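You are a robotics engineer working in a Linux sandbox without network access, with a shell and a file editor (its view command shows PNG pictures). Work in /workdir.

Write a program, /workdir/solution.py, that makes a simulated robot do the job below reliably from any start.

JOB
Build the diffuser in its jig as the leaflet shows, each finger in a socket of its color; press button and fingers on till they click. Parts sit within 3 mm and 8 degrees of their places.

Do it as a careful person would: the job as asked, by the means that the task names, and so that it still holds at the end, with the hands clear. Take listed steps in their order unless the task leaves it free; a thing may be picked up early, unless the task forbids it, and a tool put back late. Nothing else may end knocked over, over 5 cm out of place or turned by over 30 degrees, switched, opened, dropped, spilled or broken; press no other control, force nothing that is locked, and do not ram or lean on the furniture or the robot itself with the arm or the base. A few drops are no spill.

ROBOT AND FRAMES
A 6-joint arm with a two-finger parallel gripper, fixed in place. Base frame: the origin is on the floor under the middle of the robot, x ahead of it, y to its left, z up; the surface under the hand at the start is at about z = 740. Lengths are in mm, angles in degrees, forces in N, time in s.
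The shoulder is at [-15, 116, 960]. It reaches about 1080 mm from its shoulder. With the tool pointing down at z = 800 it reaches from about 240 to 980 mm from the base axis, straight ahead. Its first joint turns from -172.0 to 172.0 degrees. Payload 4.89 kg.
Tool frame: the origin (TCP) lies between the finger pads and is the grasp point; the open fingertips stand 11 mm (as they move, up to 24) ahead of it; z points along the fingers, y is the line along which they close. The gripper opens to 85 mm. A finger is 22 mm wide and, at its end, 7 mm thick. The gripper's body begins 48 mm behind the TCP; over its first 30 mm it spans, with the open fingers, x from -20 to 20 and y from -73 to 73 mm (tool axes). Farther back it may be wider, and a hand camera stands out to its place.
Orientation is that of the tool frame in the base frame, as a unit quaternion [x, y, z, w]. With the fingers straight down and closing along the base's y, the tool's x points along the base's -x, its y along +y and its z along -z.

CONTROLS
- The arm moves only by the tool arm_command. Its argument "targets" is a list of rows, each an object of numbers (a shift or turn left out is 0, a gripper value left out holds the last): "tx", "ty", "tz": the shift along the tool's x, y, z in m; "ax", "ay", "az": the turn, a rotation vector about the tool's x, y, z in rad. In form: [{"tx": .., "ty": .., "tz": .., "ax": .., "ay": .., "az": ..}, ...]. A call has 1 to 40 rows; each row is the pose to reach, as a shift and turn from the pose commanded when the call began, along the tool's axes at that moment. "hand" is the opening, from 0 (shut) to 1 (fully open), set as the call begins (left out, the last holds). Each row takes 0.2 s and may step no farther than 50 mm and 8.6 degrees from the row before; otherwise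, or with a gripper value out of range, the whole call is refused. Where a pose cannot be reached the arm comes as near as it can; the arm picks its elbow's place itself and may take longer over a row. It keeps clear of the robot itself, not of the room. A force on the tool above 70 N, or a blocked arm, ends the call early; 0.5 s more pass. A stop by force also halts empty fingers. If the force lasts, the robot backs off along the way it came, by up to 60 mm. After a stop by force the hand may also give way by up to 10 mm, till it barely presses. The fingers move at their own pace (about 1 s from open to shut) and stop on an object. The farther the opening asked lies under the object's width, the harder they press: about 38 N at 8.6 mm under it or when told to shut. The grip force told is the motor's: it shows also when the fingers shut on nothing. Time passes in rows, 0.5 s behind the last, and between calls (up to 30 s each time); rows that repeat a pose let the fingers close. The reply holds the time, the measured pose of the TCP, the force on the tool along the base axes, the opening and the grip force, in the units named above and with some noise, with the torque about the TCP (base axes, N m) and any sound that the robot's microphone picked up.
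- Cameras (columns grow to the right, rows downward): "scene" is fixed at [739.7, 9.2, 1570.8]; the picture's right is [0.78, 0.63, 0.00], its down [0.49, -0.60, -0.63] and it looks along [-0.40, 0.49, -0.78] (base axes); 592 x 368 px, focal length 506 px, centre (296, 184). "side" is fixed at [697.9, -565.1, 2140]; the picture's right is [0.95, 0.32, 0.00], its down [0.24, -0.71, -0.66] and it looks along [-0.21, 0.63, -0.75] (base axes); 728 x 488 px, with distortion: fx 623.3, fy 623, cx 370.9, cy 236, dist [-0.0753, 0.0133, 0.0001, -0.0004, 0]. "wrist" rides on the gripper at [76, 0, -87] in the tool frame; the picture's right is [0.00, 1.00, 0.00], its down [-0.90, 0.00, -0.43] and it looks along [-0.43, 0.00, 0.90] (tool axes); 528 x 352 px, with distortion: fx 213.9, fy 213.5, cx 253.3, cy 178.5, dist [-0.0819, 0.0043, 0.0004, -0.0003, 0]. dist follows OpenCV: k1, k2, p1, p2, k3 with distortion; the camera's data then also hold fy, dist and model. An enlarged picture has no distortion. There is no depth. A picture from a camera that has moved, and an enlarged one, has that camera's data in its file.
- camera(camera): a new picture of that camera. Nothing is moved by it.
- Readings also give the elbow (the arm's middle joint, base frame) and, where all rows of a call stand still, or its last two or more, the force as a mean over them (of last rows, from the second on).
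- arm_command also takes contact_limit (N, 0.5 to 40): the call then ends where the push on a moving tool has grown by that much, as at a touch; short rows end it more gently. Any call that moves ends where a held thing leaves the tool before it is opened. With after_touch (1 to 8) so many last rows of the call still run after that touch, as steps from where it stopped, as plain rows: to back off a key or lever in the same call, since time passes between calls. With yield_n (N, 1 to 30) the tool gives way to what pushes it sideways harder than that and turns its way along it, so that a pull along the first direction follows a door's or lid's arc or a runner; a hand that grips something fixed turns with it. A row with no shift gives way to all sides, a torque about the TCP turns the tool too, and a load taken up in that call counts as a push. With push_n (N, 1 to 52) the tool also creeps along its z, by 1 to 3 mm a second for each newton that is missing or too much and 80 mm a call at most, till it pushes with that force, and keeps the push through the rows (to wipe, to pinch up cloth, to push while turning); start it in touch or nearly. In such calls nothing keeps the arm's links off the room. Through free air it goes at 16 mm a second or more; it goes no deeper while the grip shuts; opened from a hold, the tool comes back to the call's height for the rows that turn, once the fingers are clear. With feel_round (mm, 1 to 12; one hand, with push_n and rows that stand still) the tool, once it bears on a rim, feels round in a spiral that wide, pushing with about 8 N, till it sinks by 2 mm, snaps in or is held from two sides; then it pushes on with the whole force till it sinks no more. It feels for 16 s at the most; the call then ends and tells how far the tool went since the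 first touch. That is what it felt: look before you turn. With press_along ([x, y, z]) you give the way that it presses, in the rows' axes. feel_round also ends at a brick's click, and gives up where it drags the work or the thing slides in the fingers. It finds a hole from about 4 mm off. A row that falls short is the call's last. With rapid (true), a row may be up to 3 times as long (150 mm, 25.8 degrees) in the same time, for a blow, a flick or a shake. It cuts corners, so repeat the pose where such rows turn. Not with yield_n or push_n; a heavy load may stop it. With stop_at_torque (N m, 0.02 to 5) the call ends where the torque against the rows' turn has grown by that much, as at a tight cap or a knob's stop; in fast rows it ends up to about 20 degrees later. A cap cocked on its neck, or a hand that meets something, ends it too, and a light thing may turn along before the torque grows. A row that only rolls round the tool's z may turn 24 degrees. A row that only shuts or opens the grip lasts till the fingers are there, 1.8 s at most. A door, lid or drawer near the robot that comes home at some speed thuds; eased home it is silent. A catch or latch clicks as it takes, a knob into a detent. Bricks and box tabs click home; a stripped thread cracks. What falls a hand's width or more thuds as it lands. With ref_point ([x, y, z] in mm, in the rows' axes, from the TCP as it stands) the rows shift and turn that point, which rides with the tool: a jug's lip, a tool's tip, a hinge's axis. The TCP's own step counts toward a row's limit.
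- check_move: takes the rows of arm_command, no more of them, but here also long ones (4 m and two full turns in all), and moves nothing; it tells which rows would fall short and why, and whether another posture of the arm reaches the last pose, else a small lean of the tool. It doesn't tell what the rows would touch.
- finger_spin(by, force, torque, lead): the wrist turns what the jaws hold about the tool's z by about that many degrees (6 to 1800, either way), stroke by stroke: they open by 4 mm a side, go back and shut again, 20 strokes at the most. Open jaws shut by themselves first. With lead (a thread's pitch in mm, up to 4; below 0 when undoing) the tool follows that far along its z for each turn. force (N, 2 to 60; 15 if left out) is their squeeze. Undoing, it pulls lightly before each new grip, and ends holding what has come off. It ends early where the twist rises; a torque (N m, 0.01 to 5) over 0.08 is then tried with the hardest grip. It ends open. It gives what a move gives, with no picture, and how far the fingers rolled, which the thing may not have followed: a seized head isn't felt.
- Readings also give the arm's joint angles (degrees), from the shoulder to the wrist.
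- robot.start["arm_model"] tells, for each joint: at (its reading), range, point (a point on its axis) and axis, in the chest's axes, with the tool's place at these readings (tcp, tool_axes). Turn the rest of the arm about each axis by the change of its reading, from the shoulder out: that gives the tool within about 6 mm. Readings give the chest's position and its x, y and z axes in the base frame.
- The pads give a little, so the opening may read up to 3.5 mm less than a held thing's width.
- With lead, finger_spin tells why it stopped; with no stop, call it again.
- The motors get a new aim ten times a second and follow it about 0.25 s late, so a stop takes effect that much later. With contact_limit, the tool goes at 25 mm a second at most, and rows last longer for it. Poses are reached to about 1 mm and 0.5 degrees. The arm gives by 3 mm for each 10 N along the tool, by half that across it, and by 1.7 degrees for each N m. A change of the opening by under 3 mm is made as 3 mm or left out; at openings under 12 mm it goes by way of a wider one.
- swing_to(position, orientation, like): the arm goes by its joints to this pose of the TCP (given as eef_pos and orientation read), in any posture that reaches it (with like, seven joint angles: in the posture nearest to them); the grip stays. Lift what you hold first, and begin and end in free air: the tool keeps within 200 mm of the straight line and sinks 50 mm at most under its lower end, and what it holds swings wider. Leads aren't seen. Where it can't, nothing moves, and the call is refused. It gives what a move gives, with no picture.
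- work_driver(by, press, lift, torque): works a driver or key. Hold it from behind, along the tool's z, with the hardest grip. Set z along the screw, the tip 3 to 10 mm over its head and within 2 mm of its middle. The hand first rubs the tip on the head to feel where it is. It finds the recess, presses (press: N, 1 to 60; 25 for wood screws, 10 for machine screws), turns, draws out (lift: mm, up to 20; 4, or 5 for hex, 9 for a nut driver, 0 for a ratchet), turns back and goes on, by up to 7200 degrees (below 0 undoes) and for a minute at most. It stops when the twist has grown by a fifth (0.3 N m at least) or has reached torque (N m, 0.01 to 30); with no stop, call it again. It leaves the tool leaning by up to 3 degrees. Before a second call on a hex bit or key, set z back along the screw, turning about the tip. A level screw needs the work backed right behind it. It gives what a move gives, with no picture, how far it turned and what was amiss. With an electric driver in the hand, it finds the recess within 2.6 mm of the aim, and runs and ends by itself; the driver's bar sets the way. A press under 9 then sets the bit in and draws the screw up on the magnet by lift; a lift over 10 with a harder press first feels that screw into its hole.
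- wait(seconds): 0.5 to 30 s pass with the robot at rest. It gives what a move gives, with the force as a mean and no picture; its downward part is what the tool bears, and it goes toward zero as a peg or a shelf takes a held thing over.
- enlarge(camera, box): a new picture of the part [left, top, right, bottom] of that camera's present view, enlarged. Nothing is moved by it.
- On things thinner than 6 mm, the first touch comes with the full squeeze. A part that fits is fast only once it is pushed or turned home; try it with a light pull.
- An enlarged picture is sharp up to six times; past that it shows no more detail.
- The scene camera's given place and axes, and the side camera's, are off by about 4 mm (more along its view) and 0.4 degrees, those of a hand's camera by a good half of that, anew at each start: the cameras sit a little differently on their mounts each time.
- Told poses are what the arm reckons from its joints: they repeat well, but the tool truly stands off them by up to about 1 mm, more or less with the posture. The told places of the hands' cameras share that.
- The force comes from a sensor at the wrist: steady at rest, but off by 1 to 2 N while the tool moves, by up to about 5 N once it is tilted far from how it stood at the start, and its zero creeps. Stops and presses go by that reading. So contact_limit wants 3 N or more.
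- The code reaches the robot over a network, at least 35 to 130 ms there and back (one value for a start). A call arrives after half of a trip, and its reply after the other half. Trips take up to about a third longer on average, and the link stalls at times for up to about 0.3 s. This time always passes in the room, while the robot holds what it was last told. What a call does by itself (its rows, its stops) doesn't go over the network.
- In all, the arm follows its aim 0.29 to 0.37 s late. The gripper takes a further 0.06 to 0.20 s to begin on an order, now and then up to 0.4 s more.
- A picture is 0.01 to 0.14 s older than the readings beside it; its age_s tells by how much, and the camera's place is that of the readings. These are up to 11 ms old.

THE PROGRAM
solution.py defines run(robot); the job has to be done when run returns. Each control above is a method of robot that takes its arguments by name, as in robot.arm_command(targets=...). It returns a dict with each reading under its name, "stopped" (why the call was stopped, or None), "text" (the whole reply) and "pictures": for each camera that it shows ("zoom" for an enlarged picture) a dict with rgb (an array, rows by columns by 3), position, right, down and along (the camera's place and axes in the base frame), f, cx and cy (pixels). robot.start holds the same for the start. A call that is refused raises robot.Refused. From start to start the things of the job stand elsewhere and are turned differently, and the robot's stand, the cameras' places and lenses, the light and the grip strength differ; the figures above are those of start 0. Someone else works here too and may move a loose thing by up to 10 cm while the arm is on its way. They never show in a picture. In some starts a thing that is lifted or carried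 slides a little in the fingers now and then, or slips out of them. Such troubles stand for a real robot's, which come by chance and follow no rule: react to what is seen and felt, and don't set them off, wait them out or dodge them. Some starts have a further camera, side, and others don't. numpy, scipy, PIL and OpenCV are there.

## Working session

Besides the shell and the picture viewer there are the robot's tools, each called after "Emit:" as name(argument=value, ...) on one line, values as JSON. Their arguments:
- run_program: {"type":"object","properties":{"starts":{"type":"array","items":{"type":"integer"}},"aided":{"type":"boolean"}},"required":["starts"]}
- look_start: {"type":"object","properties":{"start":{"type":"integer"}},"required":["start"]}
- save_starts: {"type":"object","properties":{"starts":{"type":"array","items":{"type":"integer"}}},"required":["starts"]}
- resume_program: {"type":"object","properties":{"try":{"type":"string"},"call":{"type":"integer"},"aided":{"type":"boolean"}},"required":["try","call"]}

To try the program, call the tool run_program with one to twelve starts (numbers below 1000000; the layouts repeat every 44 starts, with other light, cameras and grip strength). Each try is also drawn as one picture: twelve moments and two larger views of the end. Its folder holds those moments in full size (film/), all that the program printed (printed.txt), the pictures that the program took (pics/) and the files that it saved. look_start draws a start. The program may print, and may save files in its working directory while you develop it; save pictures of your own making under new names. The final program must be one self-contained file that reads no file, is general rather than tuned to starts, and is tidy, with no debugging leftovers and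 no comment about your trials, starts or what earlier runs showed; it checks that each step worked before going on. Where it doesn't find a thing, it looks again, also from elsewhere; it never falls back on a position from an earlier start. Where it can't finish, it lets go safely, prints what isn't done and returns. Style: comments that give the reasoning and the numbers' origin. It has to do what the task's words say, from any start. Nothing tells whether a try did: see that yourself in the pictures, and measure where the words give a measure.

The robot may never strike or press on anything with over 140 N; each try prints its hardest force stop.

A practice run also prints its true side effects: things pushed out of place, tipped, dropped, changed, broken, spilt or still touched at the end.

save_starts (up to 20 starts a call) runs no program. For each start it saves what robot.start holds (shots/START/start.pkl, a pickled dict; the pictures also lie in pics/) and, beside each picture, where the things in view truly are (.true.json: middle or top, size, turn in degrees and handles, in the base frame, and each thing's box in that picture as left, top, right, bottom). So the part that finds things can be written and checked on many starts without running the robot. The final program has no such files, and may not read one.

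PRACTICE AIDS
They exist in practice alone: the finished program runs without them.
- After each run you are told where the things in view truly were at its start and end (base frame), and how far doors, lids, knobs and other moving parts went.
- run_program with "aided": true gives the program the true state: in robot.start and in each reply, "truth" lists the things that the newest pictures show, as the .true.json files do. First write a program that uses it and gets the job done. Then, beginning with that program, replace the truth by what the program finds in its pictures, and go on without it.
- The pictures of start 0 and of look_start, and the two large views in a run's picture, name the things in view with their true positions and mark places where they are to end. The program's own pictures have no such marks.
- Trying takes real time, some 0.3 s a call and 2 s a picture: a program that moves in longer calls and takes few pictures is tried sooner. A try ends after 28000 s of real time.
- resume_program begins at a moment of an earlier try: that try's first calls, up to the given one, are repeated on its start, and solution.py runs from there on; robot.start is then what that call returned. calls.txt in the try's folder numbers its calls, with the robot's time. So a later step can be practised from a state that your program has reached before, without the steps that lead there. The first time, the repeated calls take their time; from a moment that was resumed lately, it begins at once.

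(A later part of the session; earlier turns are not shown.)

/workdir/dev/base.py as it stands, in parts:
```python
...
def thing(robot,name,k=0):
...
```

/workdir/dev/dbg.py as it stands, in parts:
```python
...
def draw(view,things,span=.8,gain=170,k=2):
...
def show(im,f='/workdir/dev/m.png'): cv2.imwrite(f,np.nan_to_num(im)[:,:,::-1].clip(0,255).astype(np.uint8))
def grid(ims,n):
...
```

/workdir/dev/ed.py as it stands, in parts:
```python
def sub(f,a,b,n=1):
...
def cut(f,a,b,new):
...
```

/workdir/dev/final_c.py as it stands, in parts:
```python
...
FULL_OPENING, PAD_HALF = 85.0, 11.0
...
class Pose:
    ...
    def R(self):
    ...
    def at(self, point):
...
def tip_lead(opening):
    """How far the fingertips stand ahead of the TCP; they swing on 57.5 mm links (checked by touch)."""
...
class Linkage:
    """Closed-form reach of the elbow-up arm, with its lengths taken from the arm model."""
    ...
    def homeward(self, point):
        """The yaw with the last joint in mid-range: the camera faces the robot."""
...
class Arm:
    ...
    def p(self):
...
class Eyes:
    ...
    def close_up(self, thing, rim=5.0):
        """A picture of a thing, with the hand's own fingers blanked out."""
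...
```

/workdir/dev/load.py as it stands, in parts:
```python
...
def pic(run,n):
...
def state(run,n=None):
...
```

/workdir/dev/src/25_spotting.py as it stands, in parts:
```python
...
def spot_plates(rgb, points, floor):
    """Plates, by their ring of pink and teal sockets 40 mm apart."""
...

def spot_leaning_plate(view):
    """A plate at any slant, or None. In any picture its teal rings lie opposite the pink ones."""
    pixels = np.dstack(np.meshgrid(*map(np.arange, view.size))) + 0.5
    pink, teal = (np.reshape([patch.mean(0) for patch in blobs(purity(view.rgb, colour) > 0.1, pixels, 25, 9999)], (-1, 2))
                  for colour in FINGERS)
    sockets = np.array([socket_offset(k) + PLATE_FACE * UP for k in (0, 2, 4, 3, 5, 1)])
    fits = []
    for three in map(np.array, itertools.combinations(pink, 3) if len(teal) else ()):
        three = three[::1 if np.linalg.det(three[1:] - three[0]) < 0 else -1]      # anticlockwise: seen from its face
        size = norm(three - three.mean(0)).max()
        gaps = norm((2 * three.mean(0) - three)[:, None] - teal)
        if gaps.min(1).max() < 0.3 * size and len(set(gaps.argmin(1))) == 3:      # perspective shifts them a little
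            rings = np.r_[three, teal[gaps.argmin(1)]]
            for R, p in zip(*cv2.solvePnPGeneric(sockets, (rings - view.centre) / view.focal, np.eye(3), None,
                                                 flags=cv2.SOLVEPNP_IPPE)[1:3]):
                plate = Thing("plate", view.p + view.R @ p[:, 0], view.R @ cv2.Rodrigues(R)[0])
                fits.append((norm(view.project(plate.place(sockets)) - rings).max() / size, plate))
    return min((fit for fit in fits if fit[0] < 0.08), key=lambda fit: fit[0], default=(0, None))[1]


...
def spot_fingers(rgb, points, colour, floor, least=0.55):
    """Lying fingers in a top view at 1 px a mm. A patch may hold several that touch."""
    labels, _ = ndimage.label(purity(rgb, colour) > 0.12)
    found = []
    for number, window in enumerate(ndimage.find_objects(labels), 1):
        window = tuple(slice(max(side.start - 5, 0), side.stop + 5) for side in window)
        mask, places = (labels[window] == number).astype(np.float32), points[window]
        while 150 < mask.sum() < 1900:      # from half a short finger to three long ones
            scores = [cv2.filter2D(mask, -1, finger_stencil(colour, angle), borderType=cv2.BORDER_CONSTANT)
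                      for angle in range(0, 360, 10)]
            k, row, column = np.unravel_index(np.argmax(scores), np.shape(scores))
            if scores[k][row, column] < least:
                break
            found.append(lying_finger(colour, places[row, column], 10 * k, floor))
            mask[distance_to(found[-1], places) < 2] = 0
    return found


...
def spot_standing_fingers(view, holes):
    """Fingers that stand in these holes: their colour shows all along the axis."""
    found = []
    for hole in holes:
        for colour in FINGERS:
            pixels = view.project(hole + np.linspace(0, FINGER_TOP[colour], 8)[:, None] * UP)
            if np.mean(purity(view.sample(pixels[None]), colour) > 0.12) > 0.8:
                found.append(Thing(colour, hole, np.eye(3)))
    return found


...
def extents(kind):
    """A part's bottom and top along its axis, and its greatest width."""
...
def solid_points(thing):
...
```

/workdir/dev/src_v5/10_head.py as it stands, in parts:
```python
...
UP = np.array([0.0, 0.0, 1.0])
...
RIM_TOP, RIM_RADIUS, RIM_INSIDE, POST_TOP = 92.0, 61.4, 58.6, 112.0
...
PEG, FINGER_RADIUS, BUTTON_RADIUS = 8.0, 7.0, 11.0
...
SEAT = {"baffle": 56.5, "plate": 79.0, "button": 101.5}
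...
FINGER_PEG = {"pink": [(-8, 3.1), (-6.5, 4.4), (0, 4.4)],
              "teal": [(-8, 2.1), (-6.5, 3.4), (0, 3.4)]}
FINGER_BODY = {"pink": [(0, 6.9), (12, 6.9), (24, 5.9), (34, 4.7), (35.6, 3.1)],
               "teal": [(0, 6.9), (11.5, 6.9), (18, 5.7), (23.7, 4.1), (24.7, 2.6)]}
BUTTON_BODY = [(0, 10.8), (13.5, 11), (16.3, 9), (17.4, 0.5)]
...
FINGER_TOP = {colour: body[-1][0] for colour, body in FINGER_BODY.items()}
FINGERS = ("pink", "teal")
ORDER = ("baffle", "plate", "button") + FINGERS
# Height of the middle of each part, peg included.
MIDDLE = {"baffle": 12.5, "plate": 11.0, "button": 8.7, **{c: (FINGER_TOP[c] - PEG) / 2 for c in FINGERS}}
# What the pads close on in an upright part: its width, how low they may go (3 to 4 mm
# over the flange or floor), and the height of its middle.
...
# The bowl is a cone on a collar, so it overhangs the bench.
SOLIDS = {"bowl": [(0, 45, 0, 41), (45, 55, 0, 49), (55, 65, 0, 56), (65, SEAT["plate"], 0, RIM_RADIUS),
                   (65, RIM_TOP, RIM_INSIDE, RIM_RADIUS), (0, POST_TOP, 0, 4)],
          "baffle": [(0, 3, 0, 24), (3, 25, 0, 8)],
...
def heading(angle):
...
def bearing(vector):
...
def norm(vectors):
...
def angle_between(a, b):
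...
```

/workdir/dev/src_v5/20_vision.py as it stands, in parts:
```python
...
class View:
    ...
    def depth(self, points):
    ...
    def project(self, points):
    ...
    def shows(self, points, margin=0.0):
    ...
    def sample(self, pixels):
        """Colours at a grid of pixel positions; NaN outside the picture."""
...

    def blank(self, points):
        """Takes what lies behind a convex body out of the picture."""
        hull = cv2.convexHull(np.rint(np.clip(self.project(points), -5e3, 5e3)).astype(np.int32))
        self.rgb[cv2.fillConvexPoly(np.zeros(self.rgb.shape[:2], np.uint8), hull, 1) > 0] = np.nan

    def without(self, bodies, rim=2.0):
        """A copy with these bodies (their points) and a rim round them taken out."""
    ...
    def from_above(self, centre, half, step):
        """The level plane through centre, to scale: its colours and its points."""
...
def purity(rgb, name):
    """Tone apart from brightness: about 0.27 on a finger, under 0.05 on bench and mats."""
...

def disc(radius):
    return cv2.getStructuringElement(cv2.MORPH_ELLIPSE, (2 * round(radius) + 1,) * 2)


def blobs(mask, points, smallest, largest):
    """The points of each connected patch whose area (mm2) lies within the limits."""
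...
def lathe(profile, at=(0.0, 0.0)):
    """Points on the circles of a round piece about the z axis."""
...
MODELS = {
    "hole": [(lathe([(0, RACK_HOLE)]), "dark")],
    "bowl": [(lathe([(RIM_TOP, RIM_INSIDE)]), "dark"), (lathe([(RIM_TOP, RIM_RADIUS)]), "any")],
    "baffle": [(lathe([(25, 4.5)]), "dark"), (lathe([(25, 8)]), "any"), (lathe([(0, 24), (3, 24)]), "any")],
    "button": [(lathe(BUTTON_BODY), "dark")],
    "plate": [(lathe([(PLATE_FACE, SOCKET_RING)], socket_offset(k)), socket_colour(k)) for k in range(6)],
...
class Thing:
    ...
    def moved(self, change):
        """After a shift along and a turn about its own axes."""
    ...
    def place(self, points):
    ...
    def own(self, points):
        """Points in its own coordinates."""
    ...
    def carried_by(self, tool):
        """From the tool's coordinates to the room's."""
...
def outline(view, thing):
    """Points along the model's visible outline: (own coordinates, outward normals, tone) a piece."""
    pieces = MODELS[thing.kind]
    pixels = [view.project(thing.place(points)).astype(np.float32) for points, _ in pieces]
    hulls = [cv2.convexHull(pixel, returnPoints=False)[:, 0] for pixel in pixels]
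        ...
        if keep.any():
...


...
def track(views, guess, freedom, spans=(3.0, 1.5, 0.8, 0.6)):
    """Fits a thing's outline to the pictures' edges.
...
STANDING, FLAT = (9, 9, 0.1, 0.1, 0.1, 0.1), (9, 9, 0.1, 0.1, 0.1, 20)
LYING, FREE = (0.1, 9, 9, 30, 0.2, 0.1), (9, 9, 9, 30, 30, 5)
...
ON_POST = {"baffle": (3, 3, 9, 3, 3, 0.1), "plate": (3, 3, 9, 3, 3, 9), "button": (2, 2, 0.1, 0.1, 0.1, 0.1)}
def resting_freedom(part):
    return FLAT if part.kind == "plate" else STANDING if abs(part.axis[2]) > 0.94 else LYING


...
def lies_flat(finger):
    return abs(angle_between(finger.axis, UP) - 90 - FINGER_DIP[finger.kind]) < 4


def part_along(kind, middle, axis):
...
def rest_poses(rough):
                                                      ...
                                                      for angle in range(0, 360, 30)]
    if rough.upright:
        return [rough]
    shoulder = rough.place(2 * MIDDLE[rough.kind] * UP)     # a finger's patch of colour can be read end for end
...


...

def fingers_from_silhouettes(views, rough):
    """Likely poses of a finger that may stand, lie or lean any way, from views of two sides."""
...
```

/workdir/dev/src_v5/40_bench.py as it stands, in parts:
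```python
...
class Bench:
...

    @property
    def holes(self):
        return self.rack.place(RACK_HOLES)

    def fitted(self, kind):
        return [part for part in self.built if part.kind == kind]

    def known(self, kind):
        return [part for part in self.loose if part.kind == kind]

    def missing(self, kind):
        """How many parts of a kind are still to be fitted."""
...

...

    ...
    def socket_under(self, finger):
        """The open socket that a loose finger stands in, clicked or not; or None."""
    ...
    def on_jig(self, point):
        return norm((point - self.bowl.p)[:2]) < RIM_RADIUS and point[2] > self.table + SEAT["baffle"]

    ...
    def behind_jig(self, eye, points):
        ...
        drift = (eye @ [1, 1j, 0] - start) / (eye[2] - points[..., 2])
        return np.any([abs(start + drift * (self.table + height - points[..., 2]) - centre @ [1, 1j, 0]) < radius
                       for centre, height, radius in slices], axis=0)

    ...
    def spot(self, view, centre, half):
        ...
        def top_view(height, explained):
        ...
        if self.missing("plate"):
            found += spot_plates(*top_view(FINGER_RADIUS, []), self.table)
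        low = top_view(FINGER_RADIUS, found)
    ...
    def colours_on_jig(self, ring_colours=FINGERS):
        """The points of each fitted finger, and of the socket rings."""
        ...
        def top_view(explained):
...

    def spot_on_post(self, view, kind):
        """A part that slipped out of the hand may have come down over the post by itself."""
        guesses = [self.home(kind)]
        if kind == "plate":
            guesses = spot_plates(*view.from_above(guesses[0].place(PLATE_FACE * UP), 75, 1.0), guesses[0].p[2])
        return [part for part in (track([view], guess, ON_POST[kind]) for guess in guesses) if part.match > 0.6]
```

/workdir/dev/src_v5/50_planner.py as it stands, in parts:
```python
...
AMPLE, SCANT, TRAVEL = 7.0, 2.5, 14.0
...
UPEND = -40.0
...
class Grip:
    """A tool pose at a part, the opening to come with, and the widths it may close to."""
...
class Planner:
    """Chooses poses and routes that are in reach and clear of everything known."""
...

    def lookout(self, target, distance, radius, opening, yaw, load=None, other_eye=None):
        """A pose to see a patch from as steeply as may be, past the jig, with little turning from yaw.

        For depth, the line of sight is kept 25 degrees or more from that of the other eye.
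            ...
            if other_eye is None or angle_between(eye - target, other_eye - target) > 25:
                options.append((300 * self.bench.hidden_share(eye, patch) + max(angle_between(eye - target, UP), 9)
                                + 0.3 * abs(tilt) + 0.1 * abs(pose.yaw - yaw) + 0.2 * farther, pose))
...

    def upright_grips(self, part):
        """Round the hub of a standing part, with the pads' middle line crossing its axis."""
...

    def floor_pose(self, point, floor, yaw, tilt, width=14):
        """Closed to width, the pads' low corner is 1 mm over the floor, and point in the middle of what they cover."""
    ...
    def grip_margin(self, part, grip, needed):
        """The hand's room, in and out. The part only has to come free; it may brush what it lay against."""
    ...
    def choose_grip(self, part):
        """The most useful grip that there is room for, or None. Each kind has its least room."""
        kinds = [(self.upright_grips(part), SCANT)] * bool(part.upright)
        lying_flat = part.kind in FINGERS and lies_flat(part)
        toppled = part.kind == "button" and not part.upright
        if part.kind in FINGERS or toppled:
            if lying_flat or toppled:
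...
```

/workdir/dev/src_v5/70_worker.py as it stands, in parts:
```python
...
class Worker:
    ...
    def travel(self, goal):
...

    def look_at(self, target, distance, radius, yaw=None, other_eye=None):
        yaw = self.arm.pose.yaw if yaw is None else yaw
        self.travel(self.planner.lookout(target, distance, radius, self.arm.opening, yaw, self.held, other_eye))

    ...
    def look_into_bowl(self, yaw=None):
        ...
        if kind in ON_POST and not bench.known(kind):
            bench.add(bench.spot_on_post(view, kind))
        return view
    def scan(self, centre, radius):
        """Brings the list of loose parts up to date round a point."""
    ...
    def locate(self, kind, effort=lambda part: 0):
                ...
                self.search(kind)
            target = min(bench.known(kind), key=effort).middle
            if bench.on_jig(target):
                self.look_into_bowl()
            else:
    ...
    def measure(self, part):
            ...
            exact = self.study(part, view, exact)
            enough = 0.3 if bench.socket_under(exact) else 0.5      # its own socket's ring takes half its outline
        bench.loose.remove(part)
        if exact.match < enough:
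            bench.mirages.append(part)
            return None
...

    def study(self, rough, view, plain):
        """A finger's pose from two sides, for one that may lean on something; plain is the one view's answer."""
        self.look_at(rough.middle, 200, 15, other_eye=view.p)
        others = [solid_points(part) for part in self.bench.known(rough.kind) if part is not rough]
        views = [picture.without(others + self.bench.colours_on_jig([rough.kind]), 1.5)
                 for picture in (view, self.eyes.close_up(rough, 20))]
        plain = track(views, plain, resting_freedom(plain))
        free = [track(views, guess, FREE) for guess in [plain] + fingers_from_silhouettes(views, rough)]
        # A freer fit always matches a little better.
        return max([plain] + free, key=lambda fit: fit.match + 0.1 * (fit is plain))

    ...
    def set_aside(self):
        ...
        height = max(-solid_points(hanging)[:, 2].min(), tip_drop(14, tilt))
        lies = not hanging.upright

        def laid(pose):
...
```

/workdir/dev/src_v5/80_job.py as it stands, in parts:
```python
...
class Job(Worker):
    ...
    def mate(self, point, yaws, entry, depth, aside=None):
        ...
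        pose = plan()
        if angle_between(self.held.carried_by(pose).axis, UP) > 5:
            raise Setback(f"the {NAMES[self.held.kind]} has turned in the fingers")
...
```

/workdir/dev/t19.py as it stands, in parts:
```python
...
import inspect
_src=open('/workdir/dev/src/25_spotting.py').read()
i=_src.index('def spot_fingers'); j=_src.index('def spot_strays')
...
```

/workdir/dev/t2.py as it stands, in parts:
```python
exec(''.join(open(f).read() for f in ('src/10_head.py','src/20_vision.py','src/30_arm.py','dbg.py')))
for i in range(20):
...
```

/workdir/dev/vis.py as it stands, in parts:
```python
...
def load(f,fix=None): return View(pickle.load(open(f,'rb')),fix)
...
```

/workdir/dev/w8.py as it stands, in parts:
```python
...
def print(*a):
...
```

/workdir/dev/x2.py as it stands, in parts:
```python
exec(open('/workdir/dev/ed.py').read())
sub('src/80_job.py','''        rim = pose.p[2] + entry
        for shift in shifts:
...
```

View /workdir/dev/m.png

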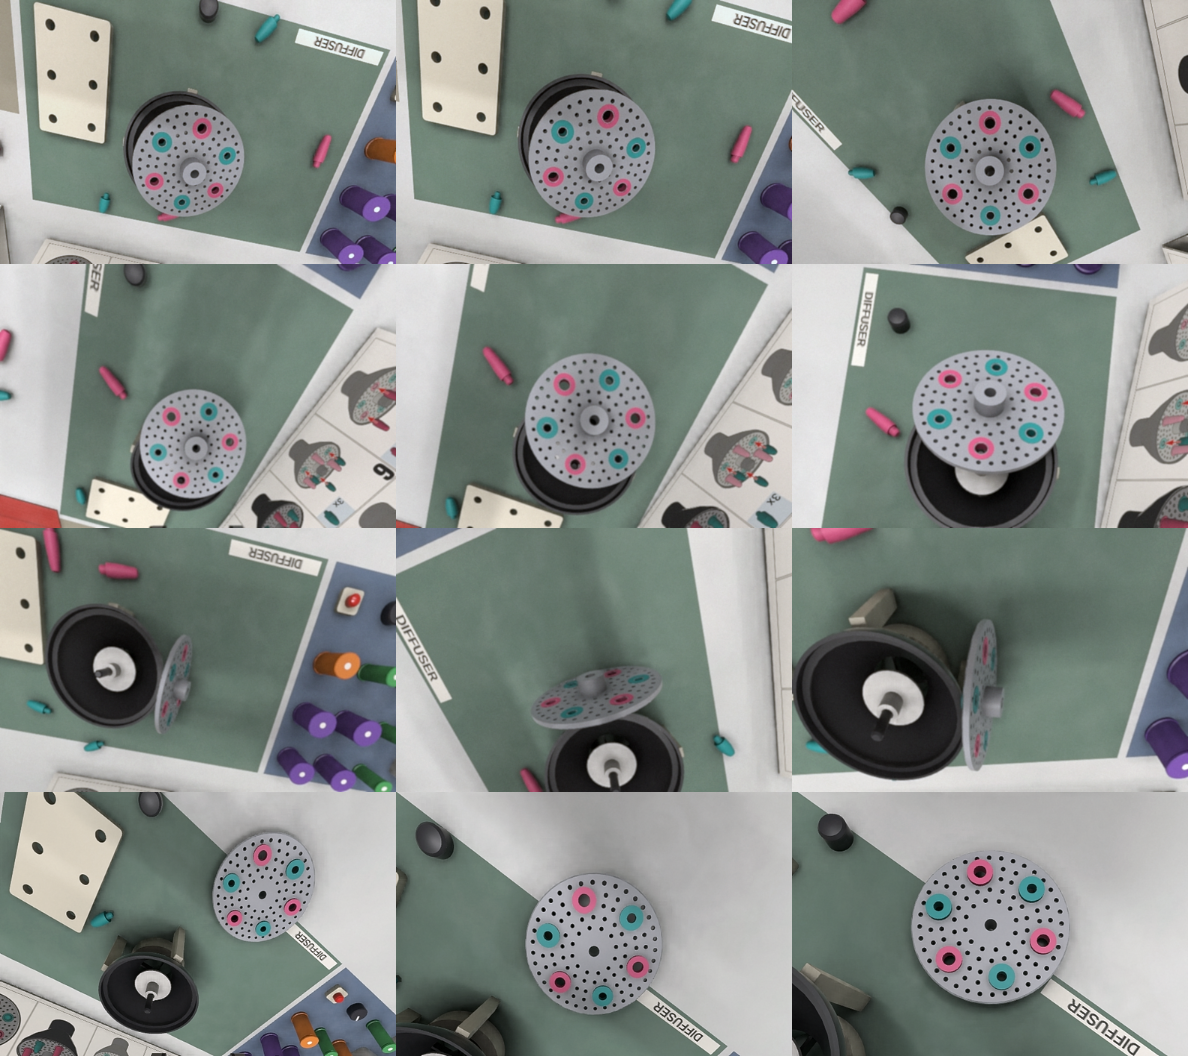

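```bash
cd /workdir/dev; python3 - <<'E'
exec(open('/workdir/dev/ed.py').read())
H,V,S,B,P,W,J=['src/'+n for n in ('10_head.py','20_vision.py','25_spotting.py','40_bench.py','50_planner.py','70_worker.py','80_job.py')]
sub(H,'''FINGERS = ("pink", "teal")
ORDER = ("baffle", "plate", "button") + FINGERS
''','''DISCS, FINGERS = ("baffle", "plate"), ("pink", "teal")
ORDER = DISCS + ("button",) + FINGERS
''')
cut(H,'# What the pads close on in an upright part','SOLIDS = {','''# What the pads close on in an upright part: its width, and how low they may go (3 to 4 mm
# over the flange or floor).
HUB = {"baffle": (16, 6.5), "plate": (24, 11.0), "button": (22, 3.5), "pink": (14, 3.0), "teal": (14, 3.0)}
# Things as obstacles: tubes about their axis, as (bottom, top, inner radius, outer radius).
# The bowl is a cone on a collar, so it overhangs the bench. Its post has a shoulder for the baffle.
''')
sub(H,'''[(0, 45, 0, 41), (45, 55, 0, 49), (55, 65, 0, 56), (65, SEAT["plate"], 0, RIM_RADIUS),
                   (65, RIM_TOP, RIM_INSIDE, RIM_RADIUS), (0, POST_TOP, 0, 4)],''','''[(0, 35, 0, 41), (35, 45, 33, 41), (45, 55, 41, 49), (55, 65, 48, 56),
                   (65, SEAT["plate"], 53, RIM_RADIUS), (65, RIM_TOP, RIM_INSIDE, RIM_RADIUS),
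                   (0, SEAT["baffle"], 0, 7), (0, POST_TOP, 0, 4)],''')
sub(V,'''    def blank(self, points):
        """Takes what lies behind a convex body out of the picture."""
        hull = cv2.convexHull(np.rint(np.clip(self.project(points), -5e3, 5e3)).astype(np.int32))
        self.rgb[cv2.fillConvexPoly(np.zeros(self.rgb.shape[:2], np.uint8), hull, 1) > 0] = np.nan
''','''    def silhouette(self, points):
        """The mask of a convex body."""
        hull = cv2.convexHull(np.rint(np.clip(self.project(points), -5e3, 5e3)).astype(np.int32))
        return cv2.fillConvexPoly(np.zeros(self.rgb.shape[:2], np.uint8), hull, 1) > 0

    def blank(self, points):
        self.rgb[self.silhouette(points)] = np.nan
''')
sub(V,'''def disc(radius):''','''def could_be(rgb, kind):
    """Pixels of a finger's colour; or pale enough for the baffle in the bowl, which is under 0.4 all over."""
    return purity(rgb, kind) > 0.12 if kind in FINGERS else np.nan_to_num(rgb[..., 1]) > 0.42


def disc(radius):''')
sub(V,'''    "button": [(lathe(BUTTON_BODY), "dark")],''','''    "baffle from below": [(lathe([(0, 4.5)]), "any"), (lathe([(0, 24), (3, 24)]), "any")],
    "button": [(lathe(BUTTON_BODY), "dark")],''')
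sub(V,'''    @property
    def middle(self):''','''    @property
    def lean(self):
        return angle_between(self.axis, UP)

    @property
    def propped(self):
        """Is it a disc that has come to rest on something else than its underside?"""
        return self.kind in DISCS and self.lean > 4

    @property
    def middle(self):''')
sub(V,'''    pieces = MODELS[thing.kind]
''','''    pieces = MODELS["baffle from below" if thing.kind == "baffle" and thing.own(view.p)[2] < 0 else thing.kind]
''')
sub(V,'''    return FLAT if part.kind == "plate" else STANDING''','''    return FREE if part.propped else FLAT if part.kind == "plate" else STANDING''')
sub(V,'abs(angle_between(finger.axis, UP) - 90','abs(finger.lean - 90')
sub(V,'''    if rough.upright:
        return [rough]''','''    if rough.upright or rough.kind in DISCS:
        return [rough]''')
s=open(V).read(); s=s[:s.index('def fingers_from_silhouettes')]+'''def as_balls(kind):
    """A finger or the baffle as a cluster of balls: their centres and radii."""
    if kind == "baffle":
        flange = lathe([(1.5, 20), (1.5, 13)])[::4]
        return np.r_[flange, np.outer((8, 14, 20), UP)], np.r_[np.full(len(flange), 4.5), 8, 8, 8]
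    heights = np.linspace(-PEG + 3, FINGER_TOP[kind] - 3, 10)
    return np.outer(heights, UP), np.interp(heights, *np.transpose(FINGER_PEG[kind] + FINGER_BODY[kind]))


def poses_from_silhouettes(views, rough):
    """Likely poses of a part that may stand, lie or lean any way, from views of two sides."""
    kind, patches = rough.kind, []
    for view in views:
        mask = ndimage.binary_opening(could_be(view.rgb, kind), disc(2))
        if not mask.any():
            return []
        labels, _ = ndimage.label(mask)
        pixels = np.argwhere(mask)[:, ::-1] + 0.5
        # The patch with the most pixels within a finger's length of where it is expected.
        reach = 25 * view.focal[0] / view.depth(rough.middle)
        weights = np.exp(-(norm(pixels - view.project(rough.middle)) / reach) ** 2)
        pixels = pixels[labels[mask] == np.bincount(labels[mask], weights).argmax()]
        patches.append(pixels[::len(pixels) // 200 + 1])
    means = np.array([patch.mean(0) for patch in patches])
    middle = least_squares(lambda p: np.ravel([view.project(p) for view in views] - means), rough.middle).x
    # The balls should cover the patches, and lie on them. The best guesses are scattered anew, ever less.
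    centres, radii = as_balls(kind)
    random = np.random.default_rng(0)
    axes, middles = random.normal(size=(600, 3)), middle + random.normal(0, 2, (600, 3))
    for spread in (0.3, 0.15, 0.08, 0.0):
        axes /= norm(axes)[:, None]
        guesses = [part_along(kind, *pair) for pair in zip(middles, axes)]
        balls = np.array([guess.place(centres) for guess in guesses])
        scores = 0
        for view, patch in zip(views, patches):
            pixels, scale = view.project(balls), view.focal[0] / view.depth(middle)
            gaps = norm(pixels[:, :, None] - patch) / scale
            colours = view.sample(pixels)
            scores += (gaps < radii[:, None] + 0.5).any(1).mean(1)
            scores += np.where(np.isfinite(colours[..., 0]), could_be(colours, kind), 0.7).mean(1)
        best = np.repeat(np.argsort(-scores)[:20], 30)
        axes = axes[best] + random.normal(0, spread, (600, 3))
        middles = middles[best] + random.normal(0, 12 * spread, (600, 3))
    # End for end, a finger has much the same outline; so has the baffle turned over about its flange.
    pivot = centres[0, 2] if kind == "baffle" else MIDDLE[kind]
    likely = [guesses[k] for k in best[:301:150]]
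    return likely + [guess.moved(np.array([0, 0, 2 * pivot, 180, 0, 0])) for guess in likely]
'''; open(V,'w').write(s)
s=open(S).read().replace('purity(rgb, colour) > 0.12','could_be(rgb, colour)').replace('purity(view.sample(pixels[None]), colour) > 0.12','could_be(view.sample(pixels[None]), colour)'); open(S,'w').write(s)
sub(S,'''def spot_leaning_plate(view):
    """A plate at any slant, or None. In any picture its teal rings lie opposite the pink ones."""''','''def spot_propped_plates(view, table):
    """Plates that lean on something. From any side, the teal rings lie opposite the pink ones."""''')
sub(S,'''    return min((fit for fit in fits if fit[0] < 0.08), key=lambda fit: fit[0], default=(0, None))[1]
''','''    # The leaflet's pictures of it are smaller than life, so they seem to lie under the bench.
    plates = [track([view], plate, FREE) for miss, plate in fits if miss < 0.08 and plate.p[2] > table - 10]
    return [plate for plate in sorted(plates, key=lambda plate: plate.match)[-1:] if plate.propped and plate.match > 0.6]
''')
sub(B,'''            found += spot_plates(*top_view(FINGER_RADIUS, []), self.table)''','''            found += spot_propped_plates(view, self.table) or spot_plates(*top_view(FINGER_RADIUS, []), self.table)''')
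sub(B,'''        return np.any([abs(start + drift * (self.table + height - points[..., 2]) - centre @ [1, 1j, 0]) < radius
                       for centre, height, radius in slices], axis=0)''','''        return np.any([(abs(start + drift * rise - centre @ [1, 1j, 0]) < radius) & (rise > 0)
                       for centre, height, radius in slices for rise in [self.table + height - points[..., 2]]], axis=0)''')
sub(B,'''point[2] > self.table + SEAT["baffle"]''','''point[2] > self.table + 35''')
cut(B,'    def spot_on_post(self','        guesses = [self.home(kind)]','''    def inside_bowl(self, view):
        """A copy of the picture with only what shows through the bowl's mouth."""
        view = view.without([])
        view.rgb[~view.silhouette(self.bowl.place(lathe([(RIM_TOP, RIM_INSIDE - 4)])))] = np.nan
        return view

    def spot_in_bowl(self, view, kind):
        """A part that slipped out of the hand may have come down over the post; the baffle also beside it."""
''')
sub(B,'''        return [part for part in (track([view], guess, ON_POST[kind]) for guess in guesses) if part.match > 0.6]
''','''        found = [part for part in (track([view], guess, ON_POST[kind]) for guess in guesses) if part.match > 0.6]
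        if found or kind != "baffle":
            return found
        rgb, points = self.inside_bowl(view).from_above(guesses[0].p, 75, 1.0)
        return [part_along(kind, patch.mean(0), heading(0)) for patch in blobs(could_be(rgb, kind), points, 200, 2500)]
''')
sub(W,'bench.spot_on_post(','bench.spot_in_bowl(')
# planner
sub(P,'''    def lookout(self, target, distance, radius, opening, yaw, load=None, other_eye=None):
        """A pose to see a patch from as steeply as may be, past the jig, with little turning from yaw.
''','''    def lookout(self, target, distance, radius, opening, yaw, load=None, other_eye=None, facing=UP):
        """A pose to see a patch from as squarely as may be, past the jig, with little turning from yaw.
''')
sub(P,'max(angle_between(eye - target, UP), 9)','max(angle_between(eye - target, facing), 9)')
cut(P,'    def upright_grips(self, part):','    def floor_pose(','''    def hub_pose(self, part, yaw, tilt):
        """The pads' middle line crosses the part's axis 5 mm behind their tips."""
        (width, low), pose = HUB[part.kind], self.pose(part.p, yaw, tilt)
        slant = angle_between(-pose.R[:, 2], part.axis)
        height = low + 5 * abs(np.cos(np.radians(slant))) + PAD_HALF * np.sin(np.radians(slant))
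        return pose.at(part.place(height * UP) - (tip_lead(width) - 5) * pose.R[:, 2])

    def upright_grips(self, part):
        width, home = HUB[part.kind][0], self.linkage.homeward(part.p)
        for tilt, turned in itertools.product((0, -7, 7, -14, 14, -24, 24), sorted(range(-165, 166, 15), key=abs)):
            yield Grip(self.hub_pose(part, home + turned, tilt), width + 11, [width])

    def righting_grips(self, part, spare):
        """On a propped disc, square to its lean: by the hub, or the baffle across its flange.

        The hand then swings as far toward upright as it can near the bench. The baffle's
        weight is low, so from up to 75 degrees it falls on its underside by itself.
        """
        options, hub, flange = [], HUB[part.kind][0], extents(part.kind)[2]
        for (side, lean), tilt in itertools.product(((0, part.lean), (180, -part.lean)), range(-60, 61, 6)):
            yaw, slant = bearing(part.axis) + side, abs(tilt + lean)
            swing = np.clip(tilt + lean, UPEND, 62) - tilt
            if slant < (45 if part.kind == "plate" else 100):       # beyond that the flange is in the way
                options.append((slant, Grip(self.hub_pose(part, yaw, tilt), hub + spare, [hub], True, swing)))
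            if part.kind == "baffle":
                pose = self.pose(part.p, yaw, tilt)
                options += [(100 + abs(lean - swing) + abs(shift),
                             Grip(pose.at(part.p - pose.R @ (shift, 0, tip_lead(flange) - 6)), flange + spare, [flange],
                                  True, swing)) for shift in (0, 5, -5)]
        return [grip for _, grip in sorted(options, key=lambda option: option[0])]

''')
sub(P,'''        kinds = [(self.upright_grips(part), SCANT)] * bool(part.upright)
''','''        kinds = [(self.upright_grips(part), SCANT)] * bool(part.upright)
        if part.propped:
            kinds = [(self.righting_grips(part, 10), SCANT), (self.righting_grips(part, 6), 0.5)]
''')
# worker
sub(W,'''    def look_at(self, target, distance, radius, yaw=None, other_eye=None):
        yaw = self.arm.pose.yaw if yaw is None else yaw
        self.travel(self.planner.lookout(target, distance, radius, self.arm.opening, yaw, self.held, other_eye))''','''    def look_at(self, target, distance, radius, yaw=None, **wishes):
        yaw = self.arm.pose.yaw if yaw is None else yaw
        self.travel(self.planner.lookout(target, distance, radius, self.arm.opening, yaw, self.held, **wishes))''')
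sub(W,'''            target = min(bench.known(kind), key=effort).middle
            if bench.on_jig(target):
''','''            rough = min(bench.known(kind), key=effort)
            target = rough.middle
            if kind == "plate" and rough.propped:
                self.look_at(target, 250, 10, facing=rough.axis)
                self.scan(target, 130)
            elif bench.on_jig(target):
''')
sub(W,'''            enough = 0.3 if bench.socket_under(exact) else 0.5      # its own socket's ring takes half its outline
''','''            enough = 0.3 if bench.socket_under(exact) else 0.5      # its own socket's ring takes half its outline
        elif part.kind == "baffle" and part.propped:
            exact, enough = self.study(part, view, exact), 0.4
''')
cut(W,'    def study(self','        # A freer fit','''    def study(self, rough, view, plain):
        """A pose from two sides, for a part that may lean on something; plain is the one view's answer."""
        bench = self.bench
        self.look_at(rough.middle, 200, 15, other_eye=view.p)
        others = [solid_points(part) for part in bench.known(rough.kind) if part is not rough]
        views = [picture.without(others + bench.colours_on_jig([rough.kind]), 1.5) if rough.kind in FINGERS
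                 else bench.inside_bowl(picture) for picture in (view, self.eyes.close_up(rough, 20))]
        plain = track(views, plain, resting_freedom(plain))
        free = [track(views, guess, FREE) for guess in [plain] + poses_from_silhouettes(views, rough)]
''')
sub(W,'''        lies = not hanging.upright
''','''        lies = not hanging.upright and hanging.kind not in DISCS
''')
sub(J,'angle_between(self.held.carried_by(pose).axis, UP) > 5','self.held.carried_by(pose).lean > 5')
E
sed -i 's/fingers_from_silhouettes/poses_from_silhouettes/' t*.py; ./mk.sh
cat > t41.py <<'E'
exec(open('/workdir/dev/load.py').read())
ims=[]
for run,n0 in (('045_start2027',66),('045_start2050',45),('045_start2041',48),('045_start500',48)):
    fs=[int(f[-7:-4]) for f in sorted(glob.glob(f'/workdir/runs/{run}/p[0-9]*.pkl'))]; fs=[n for n in fs if n>n0][:12]
    b=state(run,fs[0]); b.loose=[p for p in b.loose if p.kind!='baffle']; v=pic(run,fs[0]); t=[x for x in v.truth if x['name']=='air baffle'][0]; c=np.array(t['centre'])
    r=b.spot_in_bowl(v,'baffle'); print(run,t['tilt'],[(p.middle-c).round() for p in r])
    if not r: continue
    o=[pic(run,n) for n in fs[1:]]; o=[w for w in o if w.shows(c,30)]; w=min(o,key=lambda w:abs(angle_between(w.p-c,v.p-c)-26)); print(' angle',angle_between(w.p-c,v.p-c))
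    views=[b.inside_bowl(x) for x in (v,w)]; t0=time.time()
    G=poses_from_silhouettes(views,r[0]); F=[track(views,g,FREE) for g in G]; print(' time',time.time()-t0)
    for g,f in zip(G,F): print('   ',(g.middle-c).round(),round(g.lean),'->',(f.middle-c).round(1),round(f.lean),round(f.match,2))
    f=max(F,key=lambda f:f.match); ims+=[draw(x,[f],k=1) for x in views]
    s=pickle.load(open('/workdir/shots/2027/start.pkl','rb')); pl=Planner(Linkage(s),b); b.loose.append(f); g=pl.choose_grip(f)
    print('  grip',g and (g.pose.tilt,round(g.pose.yaw-bearing(f.axis)),g.opening,round(g.swing),g.tight,round(pl.grip_margin(f,g,-9),1)))
show(grid(ims,4))
E
python3 t41.py
```

```text
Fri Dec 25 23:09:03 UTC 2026
045_start2027 130 [array([ 68., -27.,  -9.]), array([-35.,  21.,  -9.]), array([-5.,  2., -9.])]
 angle 25.995217046560743
 time 1.0958280563354492
    [ 58. -26. -16.] 106 -> [ 50.6 -27.   -8.9] 105 0.27
    [ 64. -26. -33.] 103 -> [ 56.5 -20.6  -9.1] 106 0.33
    [ 65. -28. -39.] 103 -> [ 57.3 -20.6 -11.3] 106 0.27
    [ 74. -40. -10.] 74 -> [ 65.7 -41.8  -3. ] 75 0.36
    [ 80. -40. -28.] 77 -> [ 78.5 -38.2 -16.7] 75 0.41
    [ 80. -43. -34.] 77 -> [ 78.1 -41.  -22.5] 75 0.34
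  grip (-6, 360, 26, 68, False, np.float64(6.2))
045_start2050 43 [array([-8., -1., -0.])]
 angle 25.831524842074046
 time 1.4831335544586182
    [ 0. -1. -0.] 47 -> [ 0.2  0.2 -0.3] 43 0.84
    [-1. -3. -2.] 48 -> [ 0.2  0.2 -0.3] 43 0.85
    [ 0. -2. -0.] 52 -> [ 0.2  0.2 -0.3] 43 0.85
    [-16.  -4. -15.] 133 -> [-14.3  -2.4 -16.7] 138 0.71
    [-17.  -5. -16.] 132 -> [-14.4  -2.4 -16.7] 138 0.7
    [-16.  -5. -14.] 128 -> [-14.4  -2.4 -16.7] 138 0.71
  grip (0, 360, 26, 43, False, np.float64(7.0))
045_start2041 152 [array([ 5.,  0., -6.]), array([-36.,  34.,  -6.])]
 angle 26.185447431207646
 time 1.3760271072387695
    [-1. -2.  2.] 152 -> [ 0.1 -0.9 -0.1] 153 0.87
    [-2. -2.  4.] 152 -> [ 0.1 -0.9 -0.1] 153 0.86
    [-0. -2.  3.] 163 -> [ 0.1 -0.9 -0.1] 153 0.87
    [ 9. -1. 22.] 28 -> [10.   0.4 19.9] 27 0.59
    [ 8.  1. 23.] 28 -> [10.   0.4 19.9] 27 0.59
    [ 6. -1. 24.] 17 -> [ 9.7  0.4 19.6] 25 0.57
  grip None
045_start500 89 [array([-45.,  29.,   4.]), array([2., 5., 4.])]
 angle 24.796048478282785
 time 1.5400724411010742
    [ -78.   26. -199.] 96 -> [ -77.3   25.4 -198.1] 97 0.39
    [ -77.   28. -197.] 98 -> [ -76.9   25.8 -197.6] 100 0.36
    [ -78.   27. -197.] 98 -> [ -75.5   26.  -191.3] 100 0.36
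    [ -99.   19. -196.] 84 -> [ -97.4   19.3 -193. ] 82 0.55
    [ -98.   22. -194.] 82 -> [ -98.4   21.1 -196.4] 81 0.48
    [-100.   24. -194.] 82 -> [ -98.    23.1 -192.8] 81 0.51
  grip None
```

View /workdir/dev/m.png

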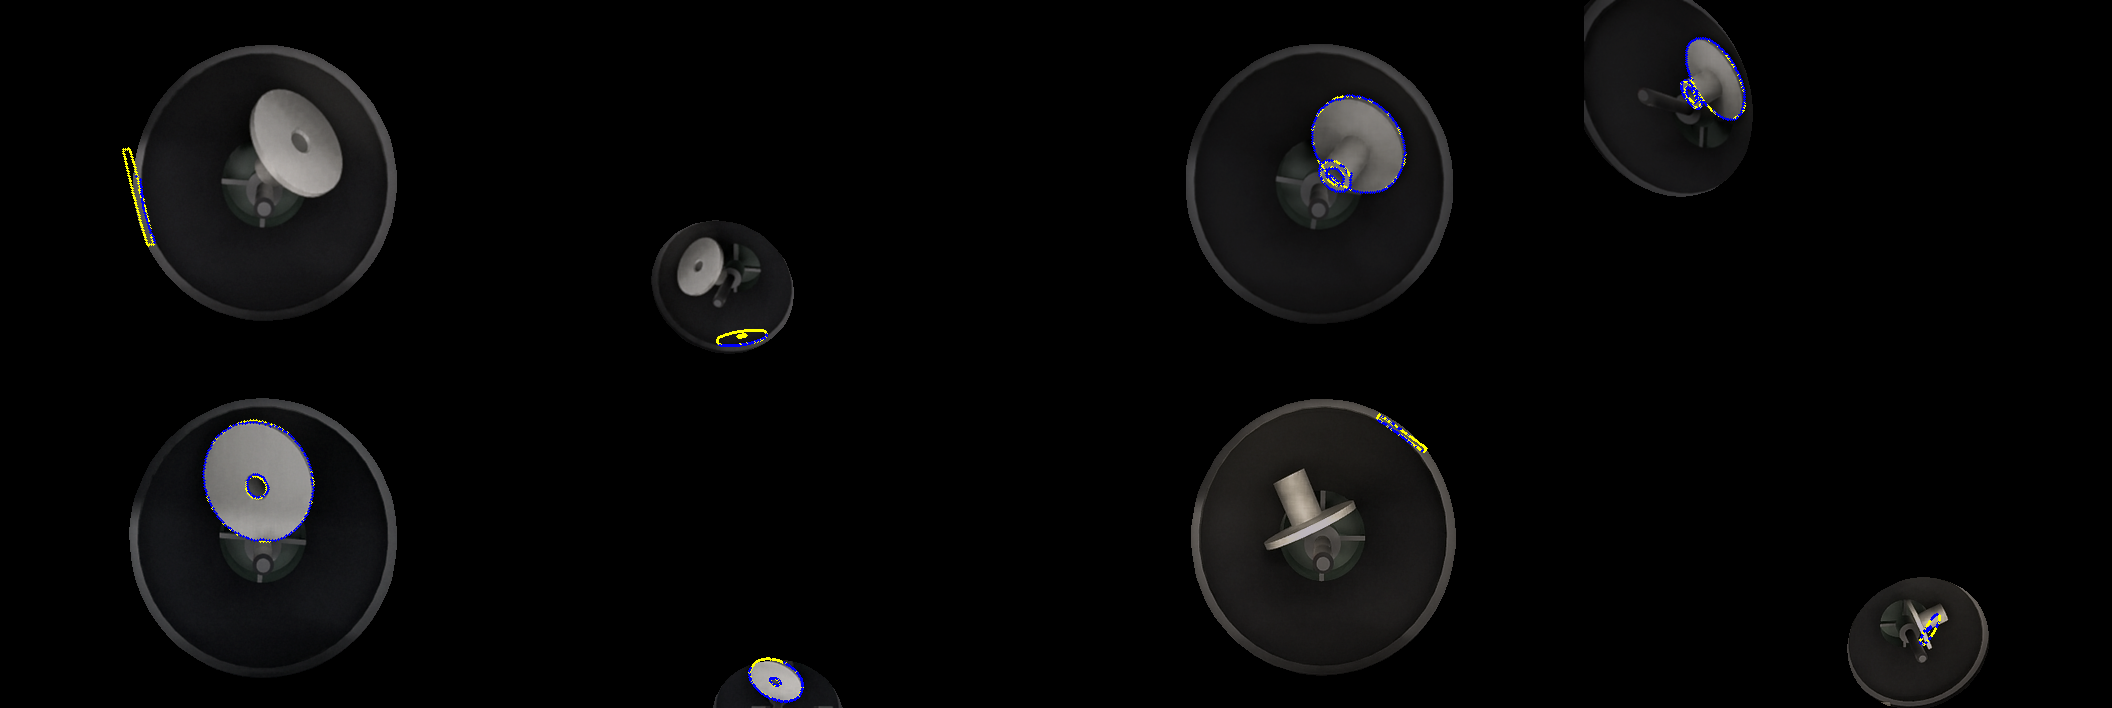

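```bash
cd /workdir/dev; ls; wc -l src/*.py src_v5/*.py; cat mk.sh; diff -r src src_v5 | wc -l
```

```text
al.pkl
base.py
chk.py
dbg.py
drop.py
drop2.py
drop3.py
drops.py
e1.py
e2.py
e3.py
ed.py
final_a.py
final_b.py
final_c.py
fix7.npy
g1.py
g2.py
g3.py
lg
load.py
load2.py
m.png
m1.png
m2.png
mk.sh
mont.py
new.py
new2.py
res.py
src
src_v1
src_v2
src_v3
src_v4
src_v5
stats.py
t.py
t1.py
t10.py
t11.py
t12.py
t13.py
t14.py
t15.py
t16.py
t17.py
t18.py
t19.py
t2.py
t20.py
t21.py
t22.py
t23.py
t24.py
t25.py
t26.py
t27.py
t28.py
t29.py
t3.py
t30.py
t31.py
t32.py
t33.py
t34.py
t35.py
t36.py
t37.py
t38.py
t39.py
t4.py
t40.py
t41.py
t5.py
t6.py
t7.py
t7b.py
t8.py
t9.py
tile.py
vis.py
w2.py
w3.py
w4.py
w5.py
w6.py
w7.py
w8.py
wrap.py
x1.py
x2.py
x3.py
   103 src/10_head.py
   378 src/20_vision.py
   172 src/25_spotting.py
   214 src/30_arm.py
   248 src/40_bench.py
   316 src/50_planner.py
    85 src/60_eyes.py
   307 src/70_worker.py
   272 src/80_job.py
   103 src_v5/10_head.py
   348 src_v5/20_vision.py
   150 src_v5/25_spotting.py
   214 src_v5/30_arm.py
   238 src_v5/40_bench.py
   292 src_v5/50_planner.py
    85 src_v5/60_eyes.py
   300 src_v5/70_worker.py
   272 src_v5/80_job.py
  4097 total
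#!/bin/sh
cd /workdir/dev; cat src/*.py $1 > ../solution.py; cd /tmp; python3 -m pyflakes /workdir/solution.py 2>/dev/null | head; python3 -c "exec(open('/workdir/solution.py').read())"; date
304
```

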